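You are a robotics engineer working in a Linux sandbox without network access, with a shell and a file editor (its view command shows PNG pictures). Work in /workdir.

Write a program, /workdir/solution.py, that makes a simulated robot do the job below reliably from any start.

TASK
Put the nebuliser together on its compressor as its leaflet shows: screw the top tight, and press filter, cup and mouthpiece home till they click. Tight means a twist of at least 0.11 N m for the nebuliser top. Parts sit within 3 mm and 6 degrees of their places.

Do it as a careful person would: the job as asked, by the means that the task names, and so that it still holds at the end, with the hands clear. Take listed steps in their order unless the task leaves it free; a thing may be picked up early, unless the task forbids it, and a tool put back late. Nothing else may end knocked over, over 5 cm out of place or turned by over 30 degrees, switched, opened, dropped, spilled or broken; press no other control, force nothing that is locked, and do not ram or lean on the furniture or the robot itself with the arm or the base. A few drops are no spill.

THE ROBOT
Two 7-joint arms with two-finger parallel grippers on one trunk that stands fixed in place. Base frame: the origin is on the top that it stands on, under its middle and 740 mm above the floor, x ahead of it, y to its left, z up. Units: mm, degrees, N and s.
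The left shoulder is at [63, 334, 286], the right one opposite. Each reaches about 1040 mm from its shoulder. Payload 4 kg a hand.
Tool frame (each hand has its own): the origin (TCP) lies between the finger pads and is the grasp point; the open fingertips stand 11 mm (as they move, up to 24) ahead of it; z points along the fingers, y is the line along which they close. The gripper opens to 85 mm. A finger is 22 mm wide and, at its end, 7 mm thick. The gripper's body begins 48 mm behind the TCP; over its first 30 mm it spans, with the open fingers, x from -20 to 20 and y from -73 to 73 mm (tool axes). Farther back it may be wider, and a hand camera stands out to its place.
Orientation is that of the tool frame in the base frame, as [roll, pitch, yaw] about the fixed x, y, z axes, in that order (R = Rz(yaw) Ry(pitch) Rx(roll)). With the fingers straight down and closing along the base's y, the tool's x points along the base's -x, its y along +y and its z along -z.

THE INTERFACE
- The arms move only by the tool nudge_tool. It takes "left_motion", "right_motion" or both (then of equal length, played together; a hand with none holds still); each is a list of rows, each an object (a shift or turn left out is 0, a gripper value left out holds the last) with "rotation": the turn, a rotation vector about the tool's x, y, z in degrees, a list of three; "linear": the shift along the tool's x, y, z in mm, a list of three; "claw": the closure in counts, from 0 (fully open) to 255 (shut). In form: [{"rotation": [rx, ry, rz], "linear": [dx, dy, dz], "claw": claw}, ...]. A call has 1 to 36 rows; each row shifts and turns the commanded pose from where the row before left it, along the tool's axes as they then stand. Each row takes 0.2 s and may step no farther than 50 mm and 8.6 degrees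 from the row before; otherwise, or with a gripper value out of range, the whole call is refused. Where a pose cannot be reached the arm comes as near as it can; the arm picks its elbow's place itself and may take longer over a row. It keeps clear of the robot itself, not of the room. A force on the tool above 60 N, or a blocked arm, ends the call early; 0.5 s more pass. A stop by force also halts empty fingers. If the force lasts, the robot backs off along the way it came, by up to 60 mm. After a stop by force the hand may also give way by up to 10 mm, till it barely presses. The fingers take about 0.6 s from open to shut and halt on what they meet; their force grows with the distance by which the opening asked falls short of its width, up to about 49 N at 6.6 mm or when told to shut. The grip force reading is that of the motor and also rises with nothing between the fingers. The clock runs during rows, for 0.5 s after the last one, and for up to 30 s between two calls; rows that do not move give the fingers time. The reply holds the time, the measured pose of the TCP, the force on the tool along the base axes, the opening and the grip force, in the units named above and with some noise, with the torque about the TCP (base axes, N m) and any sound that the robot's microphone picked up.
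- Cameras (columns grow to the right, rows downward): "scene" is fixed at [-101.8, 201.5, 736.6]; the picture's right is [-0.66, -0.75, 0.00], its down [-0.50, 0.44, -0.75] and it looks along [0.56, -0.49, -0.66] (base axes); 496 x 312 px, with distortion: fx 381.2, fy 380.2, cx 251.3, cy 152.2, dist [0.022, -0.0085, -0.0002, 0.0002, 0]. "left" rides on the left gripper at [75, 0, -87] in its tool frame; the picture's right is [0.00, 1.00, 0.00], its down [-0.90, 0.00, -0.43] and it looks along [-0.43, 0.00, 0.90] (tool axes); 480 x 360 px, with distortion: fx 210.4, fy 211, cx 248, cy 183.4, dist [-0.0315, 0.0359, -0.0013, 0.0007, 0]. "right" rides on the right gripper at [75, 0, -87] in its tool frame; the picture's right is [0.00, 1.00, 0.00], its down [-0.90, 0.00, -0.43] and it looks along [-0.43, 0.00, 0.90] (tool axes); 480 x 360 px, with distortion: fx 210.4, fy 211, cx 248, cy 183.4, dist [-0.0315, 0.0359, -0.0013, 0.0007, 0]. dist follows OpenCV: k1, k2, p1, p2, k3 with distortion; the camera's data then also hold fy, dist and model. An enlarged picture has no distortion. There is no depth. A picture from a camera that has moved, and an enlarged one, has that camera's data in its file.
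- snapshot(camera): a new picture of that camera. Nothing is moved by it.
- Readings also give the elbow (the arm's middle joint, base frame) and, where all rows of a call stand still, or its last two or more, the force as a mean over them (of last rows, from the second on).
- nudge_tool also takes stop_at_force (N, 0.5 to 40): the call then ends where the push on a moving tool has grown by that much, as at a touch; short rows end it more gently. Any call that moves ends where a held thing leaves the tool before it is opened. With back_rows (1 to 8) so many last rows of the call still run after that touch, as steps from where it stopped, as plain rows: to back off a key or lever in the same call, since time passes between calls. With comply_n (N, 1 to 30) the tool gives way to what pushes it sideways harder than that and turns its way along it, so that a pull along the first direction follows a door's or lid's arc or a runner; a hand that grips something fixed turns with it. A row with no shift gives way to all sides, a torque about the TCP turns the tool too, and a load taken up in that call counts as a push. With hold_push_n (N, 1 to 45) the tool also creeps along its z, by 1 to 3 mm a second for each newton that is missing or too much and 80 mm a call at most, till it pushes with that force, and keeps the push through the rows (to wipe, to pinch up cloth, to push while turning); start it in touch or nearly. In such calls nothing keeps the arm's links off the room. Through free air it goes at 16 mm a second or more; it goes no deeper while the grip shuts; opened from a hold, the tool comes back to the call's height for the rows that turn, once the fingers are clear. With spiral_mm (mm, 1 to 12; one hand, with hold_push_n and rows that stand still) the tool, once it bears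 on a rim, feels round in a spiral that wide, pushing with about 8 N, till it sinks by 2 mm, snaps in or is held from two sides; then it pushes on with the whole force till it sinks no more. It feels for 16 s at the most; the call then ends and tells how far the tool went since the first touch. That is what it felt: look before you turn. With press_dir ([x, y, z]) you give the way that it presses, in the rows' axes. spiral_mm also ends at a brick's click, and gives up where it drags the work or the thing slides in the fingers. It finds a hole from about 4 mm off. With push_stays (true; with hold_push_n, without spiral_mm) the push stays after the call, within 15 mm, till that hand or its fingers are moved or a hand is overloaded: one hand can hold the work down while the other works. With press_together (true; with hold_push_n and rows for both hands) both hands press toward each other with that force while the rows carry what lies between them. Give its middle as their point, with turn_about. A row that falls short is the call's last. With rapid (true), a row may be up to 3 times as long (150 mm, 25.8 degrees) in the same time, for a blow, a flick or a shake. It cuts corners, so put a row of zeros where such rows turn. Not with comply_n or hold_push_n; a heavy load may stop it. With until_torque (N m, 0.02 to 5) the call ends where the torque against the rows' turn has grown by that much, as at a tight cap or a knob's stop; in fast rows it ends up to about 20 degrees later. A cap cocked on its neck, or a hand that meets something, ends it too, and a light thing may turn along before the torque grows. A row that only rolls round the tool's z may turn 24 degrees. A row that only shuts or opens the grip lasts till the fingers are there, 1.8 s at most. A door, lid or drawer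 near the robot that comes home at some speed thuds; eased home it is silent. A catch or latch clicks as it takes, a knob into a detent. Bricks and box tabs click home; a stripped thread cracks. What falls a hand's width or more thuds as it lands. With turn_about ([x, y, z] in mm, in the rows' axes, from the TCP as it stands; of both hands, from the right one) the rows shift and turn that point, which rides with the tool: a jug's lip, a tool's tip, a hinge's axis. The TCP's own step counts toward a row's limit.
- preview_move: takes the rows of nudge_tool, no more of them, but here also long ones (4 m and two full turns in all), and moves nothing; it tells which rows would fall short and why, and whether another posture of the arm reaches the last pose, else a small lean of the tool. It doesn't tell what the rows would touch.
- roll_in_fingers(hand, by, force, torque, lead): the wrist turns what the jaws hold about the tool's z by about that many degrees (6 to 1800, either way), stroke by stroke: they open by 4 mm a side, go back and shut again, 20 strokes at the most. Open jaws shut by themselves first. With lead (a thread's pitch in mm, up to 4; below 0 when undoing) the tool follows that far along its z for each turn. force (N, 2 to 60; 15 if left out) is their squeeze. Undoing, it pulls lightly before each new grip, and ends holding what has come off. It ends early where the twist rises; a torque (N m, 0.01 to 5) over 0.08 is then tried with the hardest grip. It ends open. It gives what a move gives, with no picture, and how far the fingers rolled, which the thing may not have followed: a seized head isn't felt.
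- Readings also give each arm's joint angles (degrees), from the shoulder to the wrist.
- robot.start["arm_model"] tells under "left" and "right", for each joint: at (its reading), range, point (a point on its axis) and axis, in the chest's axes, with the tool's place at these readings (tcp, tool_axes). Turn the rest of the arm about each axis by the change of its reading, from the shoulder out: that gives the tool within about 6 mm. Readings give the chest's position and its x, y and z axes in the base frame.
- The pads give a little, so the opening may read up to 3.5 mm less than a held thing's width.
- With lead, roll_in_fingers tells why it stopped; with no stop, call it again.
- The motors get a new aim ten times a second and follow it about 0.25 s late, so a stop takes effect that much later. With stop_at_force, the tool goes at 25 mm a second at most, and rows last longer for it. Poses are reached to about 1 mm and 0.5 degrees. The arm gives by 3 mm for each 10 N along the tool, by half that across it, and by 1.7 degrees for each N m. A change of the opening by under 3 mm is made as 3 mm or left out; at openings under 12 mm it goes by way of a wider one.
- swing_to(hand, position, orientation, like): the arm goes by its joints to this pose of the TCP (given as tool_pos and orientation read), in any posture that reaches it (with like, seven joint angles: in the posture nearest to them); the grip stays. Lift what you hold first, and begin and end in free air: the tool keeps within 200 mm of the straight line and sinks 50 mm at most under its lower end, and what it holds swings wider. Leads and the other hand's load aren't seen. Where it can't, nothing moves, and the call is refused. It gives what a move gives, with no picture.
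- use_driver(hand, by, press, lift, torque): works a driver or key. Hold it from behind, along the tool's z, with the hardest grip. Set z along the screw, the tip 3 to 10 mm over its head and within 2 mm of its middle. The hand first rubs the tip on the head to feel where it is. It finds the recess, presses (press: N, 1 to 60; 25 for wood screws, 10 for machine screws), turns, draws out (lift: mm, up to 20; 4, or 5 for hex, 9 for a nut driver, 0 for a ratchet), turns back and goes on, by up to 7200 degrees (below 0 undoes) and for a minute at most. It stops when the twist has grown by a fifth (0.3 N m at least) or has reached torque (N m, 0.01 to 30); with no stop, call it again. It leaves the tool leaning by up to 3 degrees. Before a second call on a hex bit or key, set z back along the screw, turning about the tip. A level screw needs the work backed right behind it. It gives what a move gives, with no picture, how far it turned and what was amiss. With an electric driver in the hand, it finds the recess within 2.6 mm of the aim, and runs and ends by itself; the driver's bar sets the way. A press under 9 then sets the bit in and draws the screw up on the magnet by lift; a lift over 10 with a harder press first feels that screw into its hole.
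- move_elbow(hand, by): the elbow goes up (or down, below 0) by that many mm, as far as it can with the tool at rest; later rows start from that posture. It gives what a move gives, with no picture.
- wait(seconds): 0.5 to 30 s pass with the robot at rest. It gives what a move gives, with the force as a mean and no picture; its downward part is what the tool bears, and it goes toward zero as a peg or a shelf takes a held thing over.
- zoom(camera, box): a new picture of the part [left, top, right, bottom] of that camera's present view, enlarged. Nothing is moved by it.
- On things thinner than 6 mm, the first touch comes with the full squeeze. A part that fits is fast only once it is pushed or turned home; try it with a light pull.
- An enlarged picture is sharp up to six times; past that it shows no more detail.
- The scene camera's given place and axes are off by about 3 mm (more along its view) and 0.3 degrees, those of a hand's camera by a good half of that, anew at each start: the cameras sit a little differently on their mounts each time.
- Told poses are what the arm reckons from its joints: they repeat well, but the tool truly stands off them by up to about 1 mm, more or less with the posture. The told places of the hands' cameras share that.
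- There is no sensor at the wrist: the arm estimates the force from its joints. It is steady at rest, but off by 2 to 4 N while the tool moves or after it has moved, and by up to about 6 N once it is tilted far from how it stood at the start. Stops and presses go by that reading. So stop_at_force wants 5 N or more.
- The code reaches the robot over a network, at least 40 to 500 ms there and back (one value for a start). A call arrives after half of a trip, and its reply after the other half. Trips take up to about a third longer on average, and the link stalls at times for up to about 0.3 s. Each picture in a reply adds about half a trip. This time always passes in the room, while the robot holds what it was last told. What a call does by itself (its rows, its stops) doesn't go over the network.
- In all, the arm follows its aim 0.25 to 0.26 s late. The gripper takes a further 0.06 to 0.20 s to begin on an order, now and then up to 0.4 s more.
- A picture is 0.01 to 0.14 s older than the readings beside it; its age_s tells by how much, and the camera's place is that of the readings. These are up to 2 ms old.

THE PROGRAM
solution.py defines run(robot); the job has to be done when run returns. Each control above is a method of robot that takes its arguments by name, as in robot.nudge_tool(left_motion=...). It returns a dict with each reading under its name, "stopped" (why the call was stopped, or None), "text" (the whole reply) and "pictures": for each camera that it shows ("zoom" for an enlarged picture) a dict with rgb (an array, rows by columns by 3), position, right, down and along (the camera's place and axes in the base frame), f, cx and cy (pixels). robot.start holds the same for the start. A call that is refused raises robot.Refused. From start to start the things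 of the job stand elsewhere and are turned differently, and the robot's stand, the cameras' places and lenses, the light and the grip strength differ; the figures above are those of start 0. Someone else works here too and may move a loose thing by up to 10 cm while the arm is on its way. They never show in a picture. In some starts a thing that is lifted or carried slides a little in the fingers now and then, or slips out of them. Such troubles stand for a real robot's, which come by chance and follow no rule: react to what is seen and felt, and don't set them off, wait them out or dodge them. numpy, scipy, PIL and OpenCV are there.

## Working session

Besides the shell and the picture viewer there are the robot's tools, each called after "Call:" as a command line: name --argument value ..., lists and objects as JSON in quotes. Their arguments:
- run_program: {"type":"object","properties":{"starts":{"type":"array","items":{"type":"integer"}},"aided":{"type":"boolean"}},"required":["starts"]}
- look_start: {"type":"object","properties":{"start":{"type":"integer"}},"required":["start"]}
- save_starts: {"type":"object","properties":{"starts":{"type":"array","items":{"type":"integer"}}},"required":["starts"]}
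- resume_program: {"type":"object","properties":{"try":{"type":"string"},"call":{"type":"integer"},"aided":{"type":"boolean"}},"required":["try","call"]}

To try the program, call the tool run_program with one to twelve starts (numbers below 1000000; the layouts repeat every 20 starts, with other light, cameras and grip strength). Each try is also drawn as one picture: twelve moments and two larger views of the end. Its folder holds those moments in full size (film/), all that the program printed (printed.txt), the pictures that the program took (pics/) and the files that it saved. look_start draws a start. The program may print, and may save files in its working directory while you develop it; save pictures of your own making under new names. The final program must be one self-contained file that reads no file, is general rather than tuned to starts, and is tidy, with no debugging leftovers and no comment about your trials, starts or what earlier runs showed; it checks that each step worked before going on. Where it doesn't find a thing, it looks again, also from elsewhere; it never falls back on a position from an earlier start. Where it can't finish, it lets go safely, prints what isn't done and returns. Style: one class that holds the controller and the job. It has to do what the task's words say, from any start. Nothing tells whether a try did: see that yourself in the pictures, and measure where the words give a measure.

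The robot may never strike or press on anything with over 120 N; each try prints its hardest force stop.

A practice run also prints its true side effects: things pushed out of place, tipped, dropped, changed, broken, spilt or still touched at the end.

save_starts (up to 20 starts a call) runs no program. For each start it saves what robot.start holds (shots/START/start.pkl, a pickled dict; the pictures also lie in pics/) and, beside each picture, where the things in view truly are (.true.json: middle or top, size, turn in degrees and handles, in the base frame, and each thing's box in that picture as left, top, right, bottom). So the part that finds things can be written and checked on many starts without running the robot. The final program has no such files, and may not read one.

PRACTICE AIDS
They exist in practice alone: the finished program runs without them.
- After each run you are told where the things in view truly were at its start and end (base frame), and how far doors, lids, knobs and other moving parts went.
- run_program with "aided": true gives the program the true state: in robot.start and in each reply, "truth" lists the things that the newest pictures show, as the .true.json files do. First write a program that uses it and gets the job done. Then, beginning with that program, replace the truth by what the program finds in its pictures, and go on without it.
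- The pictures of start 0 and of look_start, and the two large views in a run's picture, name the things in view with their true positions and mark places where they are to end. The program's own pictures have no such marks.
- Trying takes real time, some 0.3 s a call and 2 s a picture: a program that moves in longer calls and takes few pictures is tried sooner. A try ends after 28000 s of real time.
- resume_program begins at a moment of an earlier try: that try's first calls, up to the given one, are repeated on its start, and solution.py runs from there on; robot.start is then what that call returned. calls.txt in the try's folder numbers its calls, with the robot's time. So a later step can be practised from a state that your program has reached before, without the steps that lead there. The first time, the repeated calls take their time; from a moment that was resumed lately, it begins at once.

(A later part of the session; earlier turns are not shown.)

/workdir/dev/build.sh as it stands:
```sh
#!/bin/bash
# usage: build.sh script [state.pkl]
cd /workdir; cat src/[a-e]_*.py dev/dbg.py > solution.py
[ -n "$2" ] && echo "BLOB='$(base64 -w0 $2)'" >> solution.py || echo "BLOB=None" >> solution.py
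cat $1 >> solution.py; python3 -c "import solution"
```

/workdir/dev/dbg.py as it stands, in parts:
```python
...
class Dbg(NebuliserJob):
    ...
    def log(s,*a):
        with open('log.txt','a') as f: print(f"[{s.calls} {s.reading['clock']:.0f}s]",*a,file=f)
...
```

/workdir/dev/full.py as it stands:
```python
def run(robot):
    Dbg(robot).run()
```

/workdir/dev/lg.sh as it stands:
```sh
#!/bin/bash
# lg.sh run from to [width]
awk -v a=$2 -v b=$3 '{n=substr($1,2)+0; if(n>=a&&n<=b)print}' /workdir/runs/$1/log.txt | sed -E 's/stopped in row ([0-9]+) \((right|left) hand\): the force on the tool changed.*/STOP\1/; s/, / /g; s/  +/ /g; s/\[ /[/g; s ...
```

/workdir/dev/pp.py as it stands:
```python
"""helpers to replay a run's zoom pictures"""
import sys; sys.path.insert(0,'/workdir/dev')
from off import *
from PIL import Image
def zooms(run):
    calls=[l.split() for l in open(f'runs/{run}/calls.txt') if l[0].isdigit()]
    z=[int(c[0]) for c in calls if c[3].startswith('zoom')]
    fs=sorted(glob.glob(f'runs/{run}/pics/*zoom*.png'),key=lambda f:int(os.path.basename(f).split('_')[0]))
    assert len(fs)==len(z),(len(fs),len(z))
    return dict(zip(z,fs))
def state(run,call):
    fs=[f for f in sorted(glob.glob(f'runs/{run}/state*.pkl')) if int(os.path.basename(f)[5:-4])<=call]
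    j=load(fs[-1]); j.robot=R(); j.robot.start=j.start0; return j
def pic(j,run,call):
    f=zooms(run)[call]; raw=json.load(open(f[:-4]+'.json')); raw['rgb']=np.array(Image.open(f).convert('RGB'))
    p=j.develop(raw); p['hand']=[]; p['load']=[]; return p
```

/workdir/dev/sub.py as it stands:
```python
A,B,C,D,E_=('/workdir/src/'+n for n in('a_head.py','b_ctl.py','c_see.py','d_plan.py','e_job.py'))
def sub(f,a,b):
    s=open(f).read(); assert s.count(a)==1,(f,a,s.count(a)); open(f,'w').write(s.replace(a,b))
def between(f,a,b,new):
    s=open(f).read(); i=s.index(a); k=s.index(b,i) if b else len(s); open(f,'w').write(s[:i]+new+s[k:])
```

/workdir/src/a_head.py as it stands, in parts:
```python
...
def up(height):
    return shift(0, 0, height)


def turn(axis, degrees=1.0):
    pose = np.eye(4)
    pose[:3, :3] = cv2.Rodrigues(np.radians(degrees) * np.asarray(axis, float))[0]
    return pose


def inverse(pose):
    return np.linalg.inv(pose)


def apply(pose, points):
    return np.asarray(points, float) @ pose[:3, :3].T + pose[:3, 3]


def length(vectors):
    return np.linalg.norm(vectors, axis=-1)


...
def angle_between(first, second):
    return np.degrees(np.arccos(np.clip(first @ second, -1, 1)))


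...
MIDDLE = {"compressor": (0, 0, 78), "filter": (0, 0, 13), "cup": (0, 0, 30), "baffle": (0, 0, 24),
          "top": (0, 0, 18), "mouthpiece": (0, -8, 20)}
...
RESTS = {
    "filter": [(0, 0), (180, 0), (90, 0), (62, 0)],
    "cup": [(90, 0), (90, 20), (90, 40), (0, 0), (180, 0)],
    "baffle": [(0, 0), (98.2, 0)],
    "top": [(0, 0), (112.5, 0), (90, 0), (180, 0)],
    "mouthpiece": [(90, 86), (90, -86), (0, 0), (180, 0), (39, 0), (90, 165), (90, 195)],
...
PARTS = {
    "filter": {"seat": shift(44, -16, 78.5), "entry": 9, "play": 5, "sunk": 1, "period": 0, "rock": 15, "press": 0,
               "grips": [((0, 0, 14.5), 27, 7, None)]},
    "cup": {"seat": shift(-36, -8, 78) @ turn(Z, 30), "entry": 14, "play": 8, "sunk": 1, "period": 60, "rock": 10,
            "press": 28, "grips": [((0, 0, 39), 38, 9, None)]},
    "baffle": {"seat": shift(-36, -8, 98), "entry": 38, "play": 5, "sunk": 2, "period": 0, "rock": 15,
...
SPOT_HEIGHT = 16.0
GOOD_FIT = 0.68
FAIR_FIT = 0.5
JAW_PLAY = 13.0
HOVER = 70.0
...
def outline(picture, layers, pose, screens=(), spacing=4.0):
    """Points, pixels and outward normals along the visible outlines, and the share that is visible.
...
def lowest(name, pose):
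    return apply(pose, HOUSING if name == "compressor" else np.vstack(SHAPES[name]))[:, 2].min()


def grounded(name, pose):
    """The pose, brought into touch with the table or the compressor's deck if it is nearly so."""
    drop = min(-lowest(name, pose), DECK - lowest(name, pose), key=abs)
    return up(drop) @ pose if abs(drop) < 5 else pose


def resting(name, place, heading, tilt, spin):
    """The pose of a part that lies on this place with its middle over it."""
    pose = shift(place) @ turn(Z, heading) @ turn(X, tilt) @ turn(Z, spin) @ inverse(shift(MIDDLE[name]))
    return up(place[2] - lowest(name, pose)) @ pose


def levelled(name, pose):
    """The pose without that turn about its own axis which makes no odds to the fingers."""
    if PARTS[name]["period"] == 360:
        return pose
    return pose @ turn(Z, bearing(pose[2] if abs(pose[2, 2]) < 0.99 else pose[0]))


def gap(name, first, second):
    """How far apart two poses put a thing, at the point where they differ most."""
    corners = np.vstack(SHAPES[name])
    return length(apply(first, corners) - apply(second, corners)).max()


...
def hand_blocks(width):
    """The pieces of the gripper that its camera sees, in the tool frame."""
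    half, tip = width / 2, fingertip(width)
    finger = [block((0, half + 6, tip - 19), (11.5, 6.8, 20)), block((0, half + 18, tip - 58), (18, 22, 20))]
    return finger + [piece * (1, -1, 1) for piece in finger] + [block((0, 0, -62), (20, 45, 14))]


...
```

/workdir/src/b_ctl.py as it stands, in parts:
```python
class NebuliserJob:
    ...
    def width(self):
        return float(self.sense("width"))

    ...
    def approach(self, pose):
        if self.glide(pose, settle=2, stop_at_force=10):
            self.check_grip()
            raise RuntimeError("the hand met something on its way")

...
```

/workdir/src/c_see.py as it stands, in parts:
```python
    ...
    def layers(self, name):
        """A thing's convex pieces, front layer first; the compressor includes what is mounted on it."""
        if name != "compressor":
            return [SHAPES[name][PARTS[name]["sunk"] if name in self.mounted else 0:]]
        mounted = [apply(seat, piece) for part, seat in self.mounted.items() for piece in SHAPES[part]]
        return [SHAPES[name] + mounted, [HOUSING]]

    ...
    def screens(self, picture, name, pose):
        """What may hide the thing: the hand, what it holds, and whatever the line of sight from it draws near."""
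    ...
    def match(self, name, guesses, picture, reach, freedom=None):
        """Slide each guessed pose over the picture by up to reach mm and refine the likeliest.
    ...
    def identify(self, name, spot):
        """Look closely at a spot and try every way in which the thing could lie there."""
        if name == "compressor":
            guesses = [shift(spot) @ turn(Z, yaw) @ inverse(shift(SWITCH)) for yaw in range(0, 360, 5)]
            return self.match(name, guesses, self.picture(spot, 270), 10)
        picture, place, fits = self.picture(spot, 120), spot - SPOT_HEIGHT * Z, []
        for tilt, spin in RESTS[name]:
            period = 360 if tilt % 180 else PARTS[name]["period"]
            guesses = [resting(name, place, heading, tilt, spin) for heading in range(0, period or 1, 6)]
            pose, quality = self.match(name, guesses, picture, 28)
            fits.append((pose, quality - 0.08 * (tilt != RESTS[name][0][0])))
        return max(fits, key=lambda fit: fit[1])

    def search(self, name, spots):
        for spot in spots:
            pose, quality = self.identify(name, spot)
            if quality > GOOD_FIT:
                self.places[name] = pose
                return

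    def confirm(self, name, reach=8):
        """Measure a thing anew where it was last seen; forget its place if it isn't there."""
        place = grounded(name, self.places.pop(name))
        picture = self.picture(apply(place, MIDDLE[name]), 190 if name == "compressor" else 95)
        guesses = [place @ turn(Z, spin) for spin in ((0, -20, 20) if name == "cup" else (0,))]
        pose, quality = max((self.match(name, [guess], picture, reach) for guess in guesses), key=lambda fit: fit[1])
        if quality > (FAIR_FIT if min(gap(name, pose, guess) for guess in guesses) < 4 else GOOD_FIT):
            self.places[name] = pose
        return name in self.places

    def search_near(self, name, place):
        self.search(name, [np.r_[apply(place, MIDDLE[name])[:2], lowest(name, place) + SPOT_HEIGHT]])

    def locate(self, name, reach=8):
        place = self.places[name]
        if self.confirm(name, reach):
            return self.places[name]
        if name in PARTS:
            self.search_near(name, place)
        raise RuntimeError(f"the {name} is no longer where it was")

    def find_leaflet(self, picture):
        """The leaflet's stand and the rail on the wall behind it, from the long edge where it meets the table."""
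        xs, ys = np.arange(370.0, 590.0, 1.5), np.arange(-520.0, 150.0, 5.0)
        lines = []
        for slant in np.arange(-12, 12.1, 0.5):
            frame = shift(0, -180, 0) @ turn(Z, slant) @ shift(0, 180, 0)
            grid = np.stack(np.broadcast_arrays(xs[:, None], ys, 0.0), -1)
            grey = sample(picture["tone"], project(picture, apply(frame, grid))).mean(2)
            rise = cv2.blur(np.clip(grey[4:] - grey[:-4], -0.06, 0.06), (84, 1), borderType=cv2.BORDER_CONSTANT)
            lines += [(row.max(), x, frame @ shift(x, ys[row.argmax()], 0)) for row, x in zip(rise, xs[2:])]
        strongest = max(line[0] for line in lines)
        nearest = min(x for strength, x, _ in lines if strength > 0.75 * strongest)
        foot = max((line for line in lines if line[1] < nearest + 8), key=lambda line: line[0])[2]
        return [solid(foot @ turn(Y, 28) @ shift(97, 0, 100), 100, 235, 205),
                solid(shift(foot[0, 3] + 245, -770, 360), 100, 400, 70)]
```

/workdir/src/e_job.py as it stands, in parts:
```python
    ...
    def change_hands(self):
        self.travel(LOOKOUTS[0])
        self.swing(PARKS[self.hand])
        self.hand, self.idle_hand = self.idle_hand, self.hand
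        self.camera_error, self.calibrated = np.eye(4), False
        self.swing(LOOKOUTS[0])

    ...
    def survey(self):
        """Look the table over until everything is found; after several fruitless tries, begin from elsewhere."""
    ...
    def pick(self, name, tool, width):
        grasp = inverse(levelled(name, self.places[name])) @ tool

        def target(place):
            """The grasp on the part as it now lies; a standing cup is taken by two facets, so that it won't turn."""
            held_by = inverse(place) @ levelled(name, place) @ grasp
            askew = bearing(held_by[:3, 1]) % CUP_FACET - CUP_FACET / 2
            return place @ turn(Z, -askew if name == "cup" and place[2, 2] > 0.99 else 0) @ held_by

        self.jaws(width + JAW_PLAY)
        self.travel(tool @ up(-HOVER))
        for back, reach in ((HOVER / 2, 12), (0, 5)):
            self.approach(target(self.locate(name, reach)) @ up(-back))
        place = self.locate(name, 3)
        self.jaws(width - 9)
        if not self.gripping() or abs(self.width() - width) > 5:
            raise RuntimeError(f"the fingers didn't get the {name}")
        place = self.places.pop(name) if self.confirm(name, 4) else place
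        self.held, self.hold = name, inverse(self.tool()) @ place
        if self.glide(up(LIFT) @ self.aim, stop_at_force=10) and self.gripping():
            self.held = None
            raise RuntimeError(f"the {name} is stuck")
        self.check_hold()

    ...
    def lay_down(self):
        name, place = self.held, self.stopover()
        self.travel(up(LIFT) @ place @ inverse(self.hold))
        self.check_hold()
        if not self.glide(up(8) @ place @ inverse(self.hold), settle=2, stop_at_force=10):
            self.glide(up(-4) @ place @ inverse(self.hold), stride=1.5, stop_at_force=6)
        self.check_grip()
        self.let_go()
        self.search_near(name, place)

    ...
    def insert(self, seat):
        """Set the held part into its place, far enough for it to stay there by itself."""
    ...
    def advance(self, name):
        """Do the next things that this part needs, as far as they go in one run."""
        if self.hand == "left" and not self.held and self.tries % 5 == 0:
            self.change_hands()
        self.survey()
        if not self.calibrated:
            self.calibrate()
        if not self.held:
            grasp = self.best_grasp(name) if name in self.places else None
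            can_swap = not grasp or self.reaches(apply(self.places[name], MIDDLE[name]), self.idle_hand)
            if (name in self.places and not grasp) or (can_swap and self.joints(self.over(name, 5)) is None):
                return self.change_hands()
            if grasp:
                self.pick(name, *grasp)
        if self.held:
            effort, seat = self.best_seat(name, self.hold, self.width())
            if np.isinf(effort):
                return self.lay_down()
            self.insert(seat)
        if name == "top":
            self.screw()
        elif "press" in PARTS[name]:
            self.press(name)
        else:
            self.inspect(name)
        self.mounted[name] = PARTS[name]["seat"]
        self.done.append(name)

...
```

```bash
cd /workdir && python3 - <<'E'
import sys; sys.path.insert(0,'dev')
from sub import *
between(C,'''        picture, place, fits = self.picture(spot, 120)''','''    def find_leaflet''','''        picture, place, fits = self.picture(spot, 120), spot - SPOT_HEIGHT * Z, []
        for tilt, spin in RESTS[name]:
            period = 360 if tilt % 180 else PARTS[name]["period"]
            guesses = [resting(name, place, heading, tilt, spin) for heading in range(0, period or 1, 6)]
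            pose, quality = self.match(name, guesses, picture, 28)
            unusual = tilt != RESTS[name][0][0] or spin > 90
            extent = len(outline(picture, self.layers(name), pose, self.screens(picture, name, pose))[0])
            fits.append((pose, quality - 0.08 * unusual, extent))
        return max(fits, key=lambda fit: fit[1] + 0.2 * np.log1p(fit[2]))[:2]

    def search(self, name, spots, least=GOOD_FIT):
        for spot in spots:
            pose, quality = self.identify(name, spot)
            if quality > least:
                self.places[name] = pose
                return

    def confirm(self, name, reach=8):
        """Measure a thing anew where it was last seen and give the fit's quality; forget it if it isn't there."""
        place = grounded(name, self.places.pop(name))
        picture = self.picture(apply(place, MIDDLE[name]), 190 if name == "compressor" else 95)
        guesses = [place @ turn(Z, spin) for spin in ((0, -20, 20) if name == "cup" else (0,))]
        pose, quality = max((self.match(name, [guess], picture, reach) for guess in guesses), key=lambda fit: fit[1])
        if quality < (FAIR_FIT if min(gap(name, pose, guess) for guess in guesses) < 4 else GOOD_FIT):
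            return 0.0
        self.places[name] = pose
        return quality

    def locate(self, name, reach=8):
        if not self.confirm(name, reach):
            raise RuntimeError(f"the {name} is no longer where it was")
        return self.places[name]

    def verify(self, name):
        """From close by, make sure that a part lies as it seemed to from afar."""
        seen = self.places[name]
        quality = self.confirm(name, 12)
        if quality < SURE_FIT:
            self.search(name, [spot_of(name, seen)], max(quality + 0.03, GOOD_FIT))
        if name not in self.places or gap(name, levelled(name, self.places[name]), levelled(name, seen)) > 20:
            raise RuntimeError(f"the {name} doesn't lie as it was seen")
        return self.places[name]

''')
sub(A,'''def levelled(name, pose):''','''def spot_of(name, pose):
    return np.r_[apply(pose, MIDDLE[name])[:2], lowest(name, pose) + SPOT_HEIGHT]


def levelled(name, pose):''')
sub(A,'GOOD_FIT = 0.68\n','SURE_FIT = 0.76\nGOOD_FIT = 0.68\n')
sub(E_,'self.search_near(name, place)','self.search(name, [spot_of(name, grounded(name, place))])')
sub(E_,'''        for back, reach in ((HOVER / 2, 12), (0, 5)):
            self.approach(target(self.locate(name, reach)) @ up(-back))
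''','''        self.approach(target(self.verify(name)) @ up(-HOVER / 2))
        self.approach(target(self.locate(name, 5)))
''')
sub(E_,'''            self.change_hands()
        self.survey()
''','''            self.change_hands()
        if self.tries and self.tries % 4 == 0:
            self.places.pop(name, None)
        self.survey()
''')
E
cat dev/off.py | head -40; ls dev; cat > dev/tid2.py <<'E'
from pp import *
import re
# replay all identify calls of some runs; compare with the truth logged at the next FIT
for run in sys.argv[1:]:
    L=open(f'runs/{run}/log.txt').read()
    for m in re.finditer(r'\[(\d+) \d+s\]\s+ID (\w+) q([\d.]+) \[([^]]*)\] tilt (\d+)',L):
        call,name,q=int(m[1]),m[2],float(m[3]); p=np.array(m[4].split(),float)
        if name=='compressor' or q<0.6: continue
        j=state(run,call); j.held=None; j.places.pop(name,None); P=pic(j,run,call); j.picture=lambda *a:P
        tool=P['pose']@inverse(j.arms[j.hand]['mount']); P['hand']=[apply(tool,b) for b in hand_blocks(j.width())]
        pose,q2=j.identify(name,np.r_[p[:2],16])
        d=length(apply(pose,MIDDLE[name])-p); t=angle_between(pose[:3,2],Z)
        if d>3.5 or abs(t-int(m[5]))>5: print(run,call,name,q,m[5],'->',round(q2,2),round(t),round(d,1),flush=True)
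E
dev/build.sh dev/full.py; (cd /workdir; timeout 550 python3 dev/tid2.py 030_start52 030_start1 030_start42 030_start44 030_start45 030_start46 > /tmp/o1 2>&1 & timeout 550 python3 dev/tid2.py 030_start49 030_start50 030_start53 030_start55 029_start42 029_start1 > /tmp/o2 2>&1; wait; cat /tmp/o1 /tmp/o2)
```

```text
"""offline harness: builds a job from a saved start with the true places"""
import sys,pickle,json,glob,os,subprocess,numpy as np
os.chdir('/workdir')
code=''.join(open(f).read() for f in sorted(glob.glob('src/[a-e]_*.py')))
open('/tmp/lib_neb.py','w').write(code); sys.path.insert(0,'/tmp')
from lib_neb import *
np.set_printoptions(precision=1,suppress=True,linewidth=170)
class R: pass
def job(n):
    r=R(); r.start=pickle.load(open(f'shots/{n}/start.pkl','rb')); j=NebuliserJob(r); return j
def load(path):
    j=NebuliserJob.__new__(NebuliserJob); j.__dict__.update(pickle.load(open(path,'rb'))); return j
def truth(n):
    T={}
    for f in glob.glob(f'shots/{n}/pics/*.true.json'):
        for t in json.load(open(f))['things']: T[t['name']]=t
    return T
base.py
build.sh
dbg.py
e1.py
e2.py
e3.py
e4.py
e5.py
e6.py
fc.py
ff.py
fm.py
full.py
geo.py
kin.py
lg.sh
mo.py
mont.py
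off.py
pp.py
shape.py
show.py
sub.py
sum.sh
t1.py
t10.py
t11.py
t2.py
t3.py
t4.py
t5.py
t6.py
t7.py
t8.py
t9.py
th.py
th2.py
th3.py
tplan.py
tsee.py
vm.py
x1.py
x2.py
x3.py
x4.py
x5.py
xc.py
030_start52 15 mouthpiece 0.98 90 -> 0.91 90 13.4
030_start46 355 mouthpiece 0.61 90 -> 0.73 0 6.3
030_start53 295 mouthpiece 0.6 90 -> 0.68 0 7.5
029_start1 105 cup 0.74 90 -> 0.69 90 12.3
029_start1 114 cup 0.71 90 -> 0.66 90 12.4
029_start1 134 cup 0.7 90 -> 0.68 90 12.7
029_start1 220 cup 0.71 90 -> 0.66 90 12.3
029_start1 234 cup 0.71 90 -> 0.69 90 12.2
```

Call:
run_program --starts '[52,41,47,51,54,56,57,58,59,60,72,75]' --aided true

```text
start 52: the program ran to its end; ended at 798 s after 468 calls; force stops 0; side effects: none; picture: runs/031_start52/film.png
truly, at the start (base frame, mm): nebuliser compressor middle [256.0, -78.0, 46.0], turned 4.0 degrees; green baffle middle [263.0, 33.0, 28.0], turned 56.0 degrees; yellow air filter middle [106.0, -176.0, 11.0], turned -85.0 degrees; medicine cup middle [169.0, -243.0, 19.0], turned -13.0 degrees; nebuliser top middle [106.0, -111.0, 23.0], turned -132.0 degrees; white mouthpiece middle [338.0, -252.0, 13.0], turned 170.0 degrees; nebuliser leaflet middle [520.0, -140.0, 133.0], turned -86.0 degrees; teal pot lid middle [369.0, 183.0, 6.0], turned -54.0 degrees; yellow pot lid middle [300.0, 107.0, 6.0], turned -65.0 degrees
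truly, at the end (base frame, mm): nebuliser compressor middle [256.0, -142.0, 46.0], turned 1.0 degrees; yellow air filter middle [300.0, -157.0, 89.0], turned -128.0 degrees; medicine cup middle [220.0, -151.0, 107.0], turned -118.0 degrees; nebuliser top middle [220.0, -151.0, 147.0], turned 80.0 degrees; white mouthpiece middle [220.0, -165.0, 169.0], turned 2.0 degrees; nebuliser leaflet middle [520.0, -140.0, 133.0], turned -86.0 degrees; carousel leaflet middle [527.0, 380.0, 133.0], turned -90.0 degrees; carousel base middle [258.0, 340.0, 41.0], turned -90.0 degrees; red pot lid middle [298.0, 182.0, 6.0], turned -76.0 degrees; teal pot lid middle [369.0, 183.0, 6.0], turned -54.0 degrees; yellow pot lid middle [300.0, 107.0, 6.0], turned -65.0 degrees
[41] Setback: the compressor is no longer where it was.
(hands changed)
(cup) (cup) [210] Setback: the cup didn't click home.
(hands changed)
(mou) (mou) The nebuliser is put together.

start 41: the program ran to its end; ended at 463 s after 334 calls; force stops 0; side effects: none; picture: runs/031_start41/film.png
truly, at the start (base frame, mm): nebuliser compressor middle [356.0, -196.0, 46.0], turned 30.0 degrees; green baffle middle [203.0, -327.0, 28.0], turned 86.0 degrees; yellow air filter middle [424.0, -373.0, 11.0], turned -34.0 degrees; medicine cup middle [149.0, -76.0, 19.0], turned -90.0 degrees; nebuliser top middle [183.0, -186.0, 23.0], turned 21.0 degrees; white mouthpiece middle [223.0, -110.0, 13.0], turned 88.0 degrees; teal pot lid middle [469.0, 83.0, 6.0], turned -54.0 degrees; yellow pot lid middle [400.0, 7.0, 6.0], turned -65.0 degrees; red pot lid middle [398.0, 82.0, 6.0], turned -76.0 degrees; nebuliser leaflet middle [612.0, -285.0, 133.0], turned -91.0 degrees; carousel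 leaflet middle [627.0, 280.0, 133.0], turned -90.0 degrees; blue pot lid middle [323.0, 8.0, 6.0], turned -87.0 degrees; purple pot lid middle [322.0, 81.0, 6.0], turned -98.0 degrees; orange pot lid middle [254.0, 9.0, 6.0], turned -109.0 degrees; green pot lid middle [256.0, 80.0, 6.0], turned -120.0 degrees; carousel base middle [358.0, 240.0, 41.0], turned -90.0 degrees
truly, at the end (base frame, mm): nebuliser compressor middle [357.0, -196.0, 46.0], turned 28.0 degrees; yellow air filter middle [403.0, -190.0, 89.0], turned -20.0 degrees; medicine cup middle [329.0, -220.0, 107.0], turned -32.0 degrees; nebuliser top middle [329.0, -220.0, 147.0], turned 110.0 degrees; white mouthpiece middle [335.0, -232.0, 169.0], turned 28.0 degrees; nebuliser leaflet middle [612.0, -285.0, 133.0], turned -91.0 degrees; yellow pot lid middle [400.0, 7.0, 6.0], turned -65.0 degrees; blue pot lid middle [323.0, 8.0, 6.0], turned -87.0 degrees; orange pot lid middle [254.0, 9.0, 6.0], turned -109.0 degrees; carousel base middle [358.0, 240.0, 41.0], turned -90.0 degrees; red pot lid middle [398.0, 82.0, 6.0], turned -76.0 degrees; teal pot lid middle [469.0, 83.0, 6.0], turned -54.0 degrees; purple pot lid middle [322.0, 81.0, 6.0], turned -98.0 degrees; carousel leaflet middle [627.0, 280.0, 133.0], turned -90.0 degrees; green pot lid middle [256.0, 80.0, 6.0], turned -120.0 degrees; grey locking disc middle [318.0, 580.0, 9.0], turned -90.0 degrees
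(cup) (mou) The nebuliser is put together.

start 47: the program ran to its end; ended at 1177 s after 1168 calls; force stops 0; side effects: neb cup on the floor; picture: runs/031_start47/film.png
truly, at the start (base frame, mm): nebuliser compressor middle [294.0, -161.0, 46.0], turned 162.0 degrees; green baffle middle [236.0, -38.0, 28.0], turned -80.0 degrees; yellow air filter middle [308.0, -280.0, 11.0], turned -26.0 degrees; medicine cup middle [141.0, -180.0, 19.0], turned 46.0 degrees; nebuliser top middle [191.0, -413.0, 23.0], turned -40.0 degrees; white mouthpiece middle [283.0, -355.0, 13.0], turned 148.0 degrees; nebuliser leaflet middle [535.0, -151.0, 133.0], turned -85.0 degrees; yellow pot lid middle [350.0, 57.0, 6.0], turned -65.0 degrees; teal pot lid middle [419.0, 133.0, 6.0], turned -54.0 degrees; red pot lid middle [348.0, 132.0, 6.0], turned -76.0 degrees; blue pot lid middle [273.0, 58.0, 6.0], turned -87.0 degrees; purple pot lid middle [272.0, 131.0, 6.0], turned -98.0 degrees
truly, at the end (base frame, mm): nebuliser compressor middle [294.0, -161.0, 46.0], turned 162.0 degrees; green baffle middle [236.0, -38.0, 28.0], turned -80.0 degrees; yellow air filter middle [257.0, -132.0, 89.0], turned 102.0 degrees; nebuliser top middle [191.0, -413.0, 23.0], turned -40.0 degrees; white mouthpiece middle [283.0, -355.0, 13.0], turned 148.0 degrees; nebuliser leaflet middle [535.0, -151.0, 133.0], turned -85.0 degrees; carousel leaflet middle [577.0, 330.0, 133.0], turned -90.0 degrees; carousel base middle [308.0, 290.0, 41.0], turned -90.0 degrees; yellow pot lid middle [350.0, 57.0, 6.0], turned -65.0 degrees; blue pot lid middle [273.0, 58.0, 6.0], turned -87.0 degrees
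(cup) [97] Setback: the cup has slipped out of the hand.
[169] Setback: the cup doesn't sit in its place.
[240] Setback: the cup doesn't sit in its place.
[311] Setback: the cup doesn't sit in its place.
[382] Setback: the cup doesn't sit in its place.
[453] Setback: the cup doesn't sit in its place.
[525] Setback: the cup doesn't sit in its place.
[596] Setback: the cup doesn't sit in its place.
[666] Setback: the cup doesn't sit in its place.
[738] Setback: the cup doesn't sit in its place.
[810] Setback: the cup doesn't sit in its place.
[881] Setback: the cup doesn't sit in its place.
[951] Setback: the cup doesn't sit in its place.
[1023] Setback: the cup doesn't sit in its place.
[1094] Setback: the cup doesn't sit in its place.
[1166] Setback: the cup doesn't sit in its place.
Not done: cup, baffle, top, mouthpiece.

start 51: the program ran to its end; ended at 605 s after 379 calls; force stops 0; side effects: none; picture: runs/031_start51/film.png
truly, at the start (base frame, mm): nebuliser compressor middle [414.0, -80.0, 46.0], turned 71.0 degrees; green baffle middle [459.0, -230.0, 28.0], turned 137.0 degrees; yellow air filter middle [381.0, -275.0, 11.0], turned 106.0 degrees; medicine cup middle [145.0, -127.0, 19.0], turned -4.0 degrees; nebuliser top middle [277.0, -182.0, 23.0], turned 54.0 degrees; white mouthpiece middle [172.0, -232.0, 13.0], turned 106.0 degrees; nebuliser leaflet middle [621.0, -162.0, 133.0], turned -92.0 degrees; yellow pot lid middle [400.0, 107.0, 6.0], turned -65.0 degrees; blue pot lid middle [323.0, 108.0, 6.0], turned -87.0 degrees; teal pot lid middle [469.0, 183.0, 6.0], turned -54.0 degrees; red pot lid middle [398.0, 182.0, 6.0], turned -76.0 degrees
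truly, at the end (base frame, mm): nebuliser compressor middle [414.0, -80.0, 46.0], turned 70.0 degrees; green baffle middle [410.0, -116.0, 126.0], turned -167.0 degrees; yellow air filter middle [444.0, -44.0, 89.0], turned 131.0 degrees; medicine cup middle [409.0, -116.0, 107.0], turned -50.0 degrees; nebuliser top middle [409.0, -116.0, 147.0], turned -176.0 degrees; white mouthpiece middle [422.0, -121.0, 169.0], turned 70.0 degrees; nebuliser leaflet middle [621.0, -162.0, 133.0], turned -92.0 degrees; carousel base middle [358.0, 340.0, 41.0], turned -90.0 degrees; carousel leaflet middle [627.0, 380.0, 133.0], turned -90.0 degrees; yellow pot lid middle [400.0, 107.0, 6.0], turned -65.0 degrees; purple pot lid middle [322.0, 181.0, 6.0], turned -98.0 degrees; red pot lid middle [398.0, 182.0, 6.0], turned -76.0 degrees; blue pot lid middle [323.0, 108.0, 6.0], turned -87.0 degrees; green pot lid middle [256.0, 180.0, 6.0], turned -120.0 degrees
(cup) (cup) (mou) The nebuliser is put together.

start 54: the program ran to its end; ended at 859 s after 498 calls; force stops 0; side effects: none; picture: runs/031_start54/film.png
truly, at the start (base frame, mm): nebuliser compressor middle [409.0, -113.0, 46.0], turned 175.0 degrees; green baffle middle [190.0, -378.0, 28.0], turned -103.0 degrees; yellow air filter middle [340.0, -402.0, 11.0], turned 154.0 degrees; medicine cup middle [234.0, -243.0, 19.0], turned 37.0 degrees; nebuliser top middle [399.0, -268.0, 23.0], turned 30.0 degrees; white mouthpiece middle [241.0, -123.0, 13.0], turned 13.0 degrees; yellow pot lid middle [400.0, 7.0, 6.0], turned -65.0 degrees; nebuliser leaflet middle [611.0, -229.0, 133.0], turned -89.0 degrees; teal pot lid middle [469.0, 83.0, 6.0], turned -54.0 degrees; red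 pot lid middle [398.0, 82.0, 6.0], turned -76.0 degrees; blue pot lid middle [323.0, 8.0, 6.0], turned -87.0 degrees; purple pot lid middle [322.0, 81.0, 6.0], turned -98.0 degrees; orange pot lid middle [254.0, 9.0, 6.0], turned -109.0 degrees; green pot lid middle [256.0, 80.0, 6.0], turned -120.0 degrees
truly, at the end (base frame, mm): nebuliser compressor middle [409.0, -113.0, 46.0], turned 175.0 degrees; yellow air filter middle [366.0, -93.0, 89.0], turned -151.0 degrees; medicine cup middle [445.0, -108.0, 107.0], turned -5.0 degrees; nebuliser top middle [445.0, -108.0, 147.0], turned -140.0 degrees; white mouthpiece middle [447.0, -94.0, 169.0], turned 176.0 degrees; nebuliser leaflet middle [611.0, -229.0, 133.0], turned -89.0 degrees; yellow pot lid middle [400.0, 7.0, 6.0], turned -65.0 degrees; blue pot lid middle [323.0, 8.0, 6.0], turned -87.0 degrees; orange pot lid middle [254.0, 9.0, 6.0], turned -109.0 degrees; carousel base middle [358.0, 240.0, 41.0], turned -90.0 degrees; red pot lid middle [398.0, 82.0, 6.0], turned -76.0 degrees; teal pot lid middle [469.0, 83.0, 6.0], turned -54.0 degrees; purple pot lid middle [322.0, 81.0, 6.0], turned -98.0 degrees; carousel leaflet middle [627.0, 280.0, 133.0], turned -90.0 degrees; green pot lid middle [256.0, 80.0, 6.0], turned -120.0 degrees
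(cup) (cup) (mou) (mou) [369] Setback: the mouthpiece has slipped out of the hand.
(mou) (mou) (mou) The nebuliser is put together.

start 56: the program ran to its end; ended at 587 s after 410 calls; force stops 0; side effects: none; picture: runs/031_start56/film.png
truly, at the start (base frame, mm): nebuliser compressor middle [419.0, -142.0, 46.0], turned -51.0 degrees; green baffle middle [279.0, -338.0, 28.0], turned -28.0 degrees; yellow air filter middle [292.0, -283.0, 11.0], turned 76.0 degrees; medicine cup middle [168.0, -350.0, 19.0], turned -19.0 degrees; nebuliser top middle [435.0, -325.0, 23.0], turned -114.0 degrees; white mouthpiece middle [227.0, -124.0, 13.0], turned -101.0 degrees; yellow pot lid middle [400.0, 7.0, 6.0], turned -65.0 degrees; teal pot lid middle [469.0, 83.0, 6.0], turned -54.0 degrees; nebuliser leaflet middle [627.0, -260.0, 133.0], turned -90.0 degrees; red pot lid middle [398.0, 82.0, 6.0], turned -76.0 degrees; blue pot lid middle [323.0, 8.0, 6.0], turned -87.0 degrees; purple pot lid middle [322.0, 81.0, 6.0], turned -98.0 degrees; orange pot lid middle [254.0, 9.0, 6.0], turned -109.0 degrees; green pot lid middle [256.0, 80.0, 6.0], turned -120.0 degrees
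truly, at the end (base frame, mm): nebuliser compressor middle [417.0, -144.0, 46.0], turned -56.0 degrees; green baffle middle [390.0, -119.0, 126.0], turned 6.0 degrees; yellow air filter middle [428.0, -189.0, 89.0], turned 51.0 degrees; medicine cup middle [390.0, -118.0, 107.0], turned -56.0 degrees; nebuliser top middle [390.0, -118.0, 147.0], turned 81.0 degrees; white mouthpiece middle [379.0, -126.0, 169.0], turned -56.0 degrees; nebuliser leaflet middle [627.0, -260.0, 133.0], turned -90.0 degrees; yellow pot lid middle [400.0, 7.0, 6.0], turned -65.0 degrees; blue pot lid middle [323.0, 8.0, 6.0], turned -87.0 degrees; orange pot lid middle [254.0, 9.0, 6.0], turned -109.0 degrees; carousel base middle [358.0, 240.0, 41.0], turned -90.0 degrees; red pot lid middle [398.0, 82.0, 6.0], turned -76.0 degrees; purple pot lid middle [322.0, 81.0, 6.0], turned -98.0 degrees; teal pot lid middle [469.0, 83.0, 6.0], turned -54.0 degrees; carousel leaflet middle [627.0, 280.0, 133.0], turned -90.0 degrees; green pot lid middle [256.0, 80.0, 6.0], turned -120.0 degrees
(cup) (cup) (mou) (mou) The nebuliser is put together.

start 57: the program ran to its end; ended at 730 s after 600 calls; force stops 0; side effects: none; picture: runs/031_start57/film.png
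truly, at the start (base frame, mm): nebuliser compressor middle [340.0, -98.0, 46.0], turned -92.0 degrees; green baffle middle [192.0, 8.0, 28.0], turned 51.0 degrees; yellow air filter middle [187.0, -91.0, 11.0], turned -3.0 degrees; medicine cup middle [212.0, -255.0, 19.0], turned 32.0 degrees; nebuliser top middle [236.0, -336.0, 23.0], turned -29.0 degrees; white mouthpiece middle [63.0, -230.0, 13.0], turned 156.0 degrees; nebuliser leaflet middle [523.0, -165.0, 133.0], turned -88.0 degrees; yellow pot lid middle [300.0, 107.0, 6.0], turned -65.0 degrees; teal pot lid middle [369.0, 183.0, 6.0], turned -54.0 degrees
truly, at the end (base frame, mm): nebuliser compressor middle [339.0, -99.0, 46.0], turned -95.0 degrees; yellow air filter middle [319.0, -141.0, 89.0], turned -38.0 degrees; medicine cup middle [334.0, -62.0, 107.0], turned -36.0 degrees; nebuliser top middle [334.0, -62.0, 147.0], turned -168.0 degrees; white mouthpiece middle [320.0, -61.0, 169.0], turned -94.0 degrees; nebuliser leaflet middle [523.0, -165.0, 133.0], turned -88.0 degrees; carousel leaflet middle [527.0, 380.0, 133.0], turned -90.0 degrees; carousel base middle [258.0, 340.0, 41.0], turned -90.0 degrees; red pot lid middle [298.0, 182.0, 6.0], turned -76.0 degrees; teal pot lid middle [369.0, 183.0, 6.0], turned -54.0 degrees; yellow pot lid middle [300.0, 107.0, 6.0], turned -65.0 degrees
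(cup) (cup) [149] Setback: the cup has slipped out of the hand.
[217] Setback: the cup doesn't sit in its place.
[285] Setback: the cup doesn't sit in its place.
(mou) [484] Setback: the mouthpiece has slipped out of the hand.
(mou) (mou) [552] Setback: the mouthpiece has slipped out of the hand.
The nebuliser is put together.

start 58: the program ran to its end; ended at 549 s after 385 calls; force stops 0; side effects: none; picture: runs/031_start58/film.png
truly, at the start (base frame, mm): nebuliser compressor middle [367.0, -307.0, 46.0], turned -52.0 degrees; green baffle middle [258.0, -36.0, 28.0], turned 42.0 degrees; yellow air filter middle [213.0, -249.0, 11.0], turned 133.0 degrees; medicine cup middle [179.0, -8.0, 19.0], turned -37.0 degrees; nebuliser top middle [112.0, -127.0, 23.0], turned 134.0 degrees; white mouthpiece middle [359.0, -107.0, 13.0], turned 41.0 degrees; nebuliser leaflet middle [577.0, -220.0, 133.0], turned -90.0 degrees; yellow pot lid middle [350.0, 57.0, 6.0], turned -65.0 degrees; teal pot lid middle [419.0, 133.0, 6.0], turned -54.0 degrees; red pot lid middle [348.0, 132.0, 6.0], turned -76.0 degrees; blue pot lid middle [273.0, 58.0, 6.0], turned -87.0 degrees; purple pot lid middle [272.0, 131.0, 6.0], turned -98.0 degrees
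truly, at the end (base frame, mm): nebuliser compressor middle [366.0, -308.0, 46.0], turned -56.0 degrees; green baffle middle [339.0, -283.0, 126.0], turned -14.0 degrees; yellow air filter middle [377.0, -354.0, 89.0], turned 47.0 degrees; medicine cup middle [339.0, -283.0, 107.0], turned 124.0 degrees; nebuliser top middle [339.0, -283.0, 147.0], turned -117.0 degrees; white mouthpiece middle [327.0, -291.0, 169.0], turned -56.0 degrees; nebuliser leaflet middle [577.0, -220.0, 133.0], turned -90.0 degrees; carousel leaflet middle [577.0, 330.0, 133.0], turned -90.0 degrees; carousel base middle [308.0, 290.0, 41.0], turned -90.0 degrees; yellow pot lid middle [350.0, 57.0, 6.0], turned -65.0 degrees; blue pot lid middle [273.0, 58.0, 6.0], turned -87.0 degrees
(cup) (cup) (mou) The nebuliser is put together.

start 59: the program ran to its end; ended at 724 s after 523 calls; force stops 0; side effects: none; picture: runs/031_start59/film.png
truly, at the start (base frame, mm): nebuliser compressor middle [418.0, -66.0, 46.0], turned -4.0 degrees; green baffle middle [191.0, -224.0, 28.0], turned -95.0 degrees; yellow air filter middle [357.0, -262.0, 11.0], turned -33.0 degrees; medicine cup middle [224.0, -80.0, 19.0], turned -167.0 degrees; nebuliser top middle [337.0, -196.0, 23.0], turned -34.0 degrees; white mouthpiece middle [361.0, -360.0, 13.0], turned -137.0 degrees; nebuliser leaflet middle [620.0, -95.0, 133.0], turned -90.0 degrees; yellow pot lid middle [400.0, 107.0, 6.0], turned -65.0 degrees; teal pot lid middle [469.0, 183.0, 6.0], turned -54.0 degrees; red pot lid middle [398.0, 182.0, 6.0], turned -76.0 degrees; blue pot lid middle [323.0, 108.0, 6.0], turned -87.0 degrees; purple pot lid middle [322.0, 181.0, 6.0], turned -98.0 degrees;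 orange pot lid middle [254.0, 109.0, 6.0], turned -109.0 degrees
truly, at the end (base frame, mm): nebuliser compressor middle [418.0, -66.0, 46.0], turned -4.0 degrees; yellow air filter middle [461.0, -85.0, 89.0], turned 103.0 degrees; medicine cup middle [381.0, -72.0, 107.0], turned 176.0 degrees; nebuliser top middle [381.0, -72.0, 147.0], turned 142.0 degrees; white mouthpiece middle [380.0, -86.0, 169.0], turned -4.0 degrees; nebuliser leaflet middle [620.0, -95.0, 133.0], turned -90.0 degrees; carousel base middle [358.0, 340.0, 41.0], turned -90.0 degrees; carousel leaflet middle [627.0, 380.0, 133.0], turned -90.0 degrees; yellow pot lid middle [400.0, 107.0, 6.0], turned -65.0 degrees; purple pot lid middle [322.0, 181.0, 6.0], turned -98.0 degrees; red pot lid middle [398.0, 182.0, 6.0], turned -76.0 degrees; green pot lid middle [256.0, 180.0, 6.0], turned -120.0 degrees; blue pot lid middle [323.0, 108.0, 6.0], turned -87.0 degrees
[40] Setback: the filter has slipped out of the hand.
(cup) [109] Setback: the cup has slipped out of the hand.
(cup) (cup) (mou) (mou) [390] Setback: the mouthpiece has slipped out of the hand.
[404] Setback: the mouthpiece is no longer where it was.
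(mou) (mou) [475] Setback: the mouthpiece has slipped out of the hand.
The nebuliser is put together.

start 60: the program ran to its end; ended at 480 s after 362 calls; force stops 0; side effects: none; picture: runs/031_start60/film.png
truly, at the start (base frame, mm): nebuliser compressor middle [290.0, -84.0, 46.0], turned 175.0 degrees; green baffle middle [149.0, -197.0, 28.0], turned -155.0 degrees; yellow air filter middle [387.0, -247.0, 11.0], turned 34.0 degrees; medicine cup middle [245.0, -399.0, 19.0], turned 28.0 degrees; nebuliser top middle [296.0, -324.0, 23.0], turned -173.0 degrees; white mouthpiece middle [311.0, -236.0, 13.0], turned 115.0 degrees; nebuliser leaflet middle [560.0, -161.0, 133.0], turned -95.0 degrees; teal pot lid middle [419.0, 133.0, 6.0], turned -54.0 degrees; yellow pot lid middle [350.0, 57.0, 6.0], turned -65.0 degrees; red pot lid middle [348.0, 132.0, 6.0], turned -76.0 degrees; blue pot lid middle [273.0, 58.0, 6.0], turned -87.0 degrees; carousel leaflet middle [577.0, 330.0, 133.0], turned -90.0 degrees; purple pot lid middle [272.0, 131.0, 6.0], turned -98.0 degrees
truly, at the end (base frame, mm): nebuliser compressor middle [289.0, -83.0, 46.0], turned 174.0 degrees; yellow air filter middle [248.0, -62.0, 89.0], turned 73.0 degrees; medicine cup middle [326.0, -79.0, 107.0], turned -66.0 degrees; nebuliser top middle [326.0, -79.0, 147.0], turned 15.0 degrees; white mouthpiece middle [328.0, -65.0, 169.0], turned 174.0 degrees; nebuliser leaflet middle [560.0, -161.0, 133.0], turned -95.0 degrees; carousel leaflet middle [577.0, 330.0, 133.0], turned -90.0 degrees; carousel base middle [308.0, 290.0, 41.0], turned -90.0 degrees; yellow pot lid middle [350.0, 57.0, 6.0], turned -65.0 degrees; blue pot lid middle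 [273.0, 58.0, 6.0], turned -87.0 degrees
[80] Setback: the cup is no longer where it was.
(cup) (mou) The nebuliser is put together.

start 72: the program ran to its end; ended at 200 s after 120 calls; force stops 0; side effects: none; picture: runs/031_start72/film.png
truly, at the start (base frame, mm): nebuliser compressor middle [256.0, -78.0, 46.0], turned 4.0 degrees; green baffle middle [263.0, 33.0, 28.0], turned 56.0 degrees; yellow air filter middle [106.0, -176.0, 11.0], turned -85.0 degrees; medicine cup middle [169.0, -243.0, 19.0], turned -13.0 degrees; nebuliser top middle [106.0, -111.0, 23.0], turned -132.0 degrees; white mouthpiece middle [338.0, -252.0, 13.0], turned 170.0 degrees; nebuliser leaflet middle [520.0, -140.0, 133.0], turned -86.0 degrees; yellow pot lid middle [300.0, 107.0, 6.0], turned -65.0 degrees; teal pot lid middle [369.0, 183.0, 6.0], turned -54.0 degrees
truly, at the end (base frame, mm): nebuliser compressor middle [256.0, -78.0, 46.0], turned 4.0 degrees; green baffle middle [263.0, 33.0, 28.0], turned 56.0 degrees; yellow air filter middle [301.0, -91.0, 89.0], turned -110.0 degrees; medicine cup middle [340.0, -340.0, 29.0], turned -76.0 degrees; nebuliser top middle [106.0, -111.0, 23.0], turned -132.0 degrees; white mouthpiece middle [338.0, -252.0, 13.0], turned 170.0 degrees; nebuliser leaflet middle [520.0, -140.0, 133.0], turned -86.0 degrees; carousel leaflet middle [527.0, 380.0, 133.0], turned -90.0 degrees; carousel base middle [258.0, 340.0, 41.0], turned -90.0 degrees; red pot lid middle [298.0, 182.0, 6.0], turned -76.0 degrees; teal pot lid middle [369.0, 183.0, 6.0], turned -54.0 degrees
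[80] Setback: the cup is no longer where it was.
(cup) [105] Setback: there is no free way for the arm.
[106] Setback: there is no free way for the arm.
[107] Setback: there is no free way for the arm.
[108] Setback: there is no free way for the arm.
[109] Setback: there is no free way for the arm.
[110] Setback: there is no free way for the arm.
[111] Setback: there is no free way for the arm.
[112] Setback: there is no free way for the arm.
[113] Setback: there is no free way for the arm.
[114] Setback: there is no free way for the arm.
[115] Setback: there is no free way for the arm.
[116] Setback: there is no free way for the arm.
[117] Setback: there is no free way for the arm.
[118] Setback: there is no free way for the arm.
Setback: there is no free way for the arm.
Not done: cup, baffle, top, mouthpiece.

start 75: the program ran to its end; ended at 691 s after 422 calls; force stops 0; side effects: none; picture: runs/031_start75/film.png
truly, at the start (base frame, mm): nebuliser compressor middle [297.0, -281.0, 46.0], turned -89.0 degrees; green baffle middle [328.0, -160.0, 28.0], turned 16.0 degrees; yellow air filter middle [367.0, -28.0, 11.0], turned -140.0 degrees; medicine cup middle [99.0, -90.0, 19.0], turned -14.0 degrees; nebuliser top middle [240.0, -6.0, 23.0], turned 100.0 degrees; white mouthpiece middle [194.0, -149.0, 13.0], turned 146.0 degrees; nebuliser leaflet middle [512.0, -117.0, 133.0], turned -92.0 degrees; yellow pot lid middle [300.0, 107.0, 6.0], turned -65.0 degrees; teal pot lid middle [369.0, 183.0, 6.0], turned -54.0 degrees
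truly, at the end (base frame, mm): nebuliser compressor middle [295.0, -282.0, 46.0], turned -94.0 degrees; green baffle middle [289.0, -246.0, 126.0], turned -64.0 degrees; yellow air filter middle [276.0, -325.0, 89.0], turned -174.0 degrees; medicine cup middle [289.0, -245.0, 107.0], turned 86.0 degrees; nebuliser top middle [289.0, -245.0, 147.0], turned -129.0 degrees; white mouthpiece middle [276.0, -245.0, 169.0], turned -93.0 degrees; nebuliser leaflet middle [512.0, -117.0, 133.0], turned -92.0 degrees; carousel leaflet middle [527.0, 380.0, 133.0], turned -90.0 degrees; carousel base middle [258.0, 340.0, 41.0], turned -90.0 degrees; red pot lid middle [298.0, 182.0, 6.0], turned -76.0 degrees; teal pot lid middle [369.0, 183.0, 6.0], turned -54.0 degrees; yellow pot lid middle [300.0, 107.0, 6.0], turned -65.0 degrees
(hands changed)
(hands changed)
(cup) (cup) (mou) The nebuliser is put together.
```

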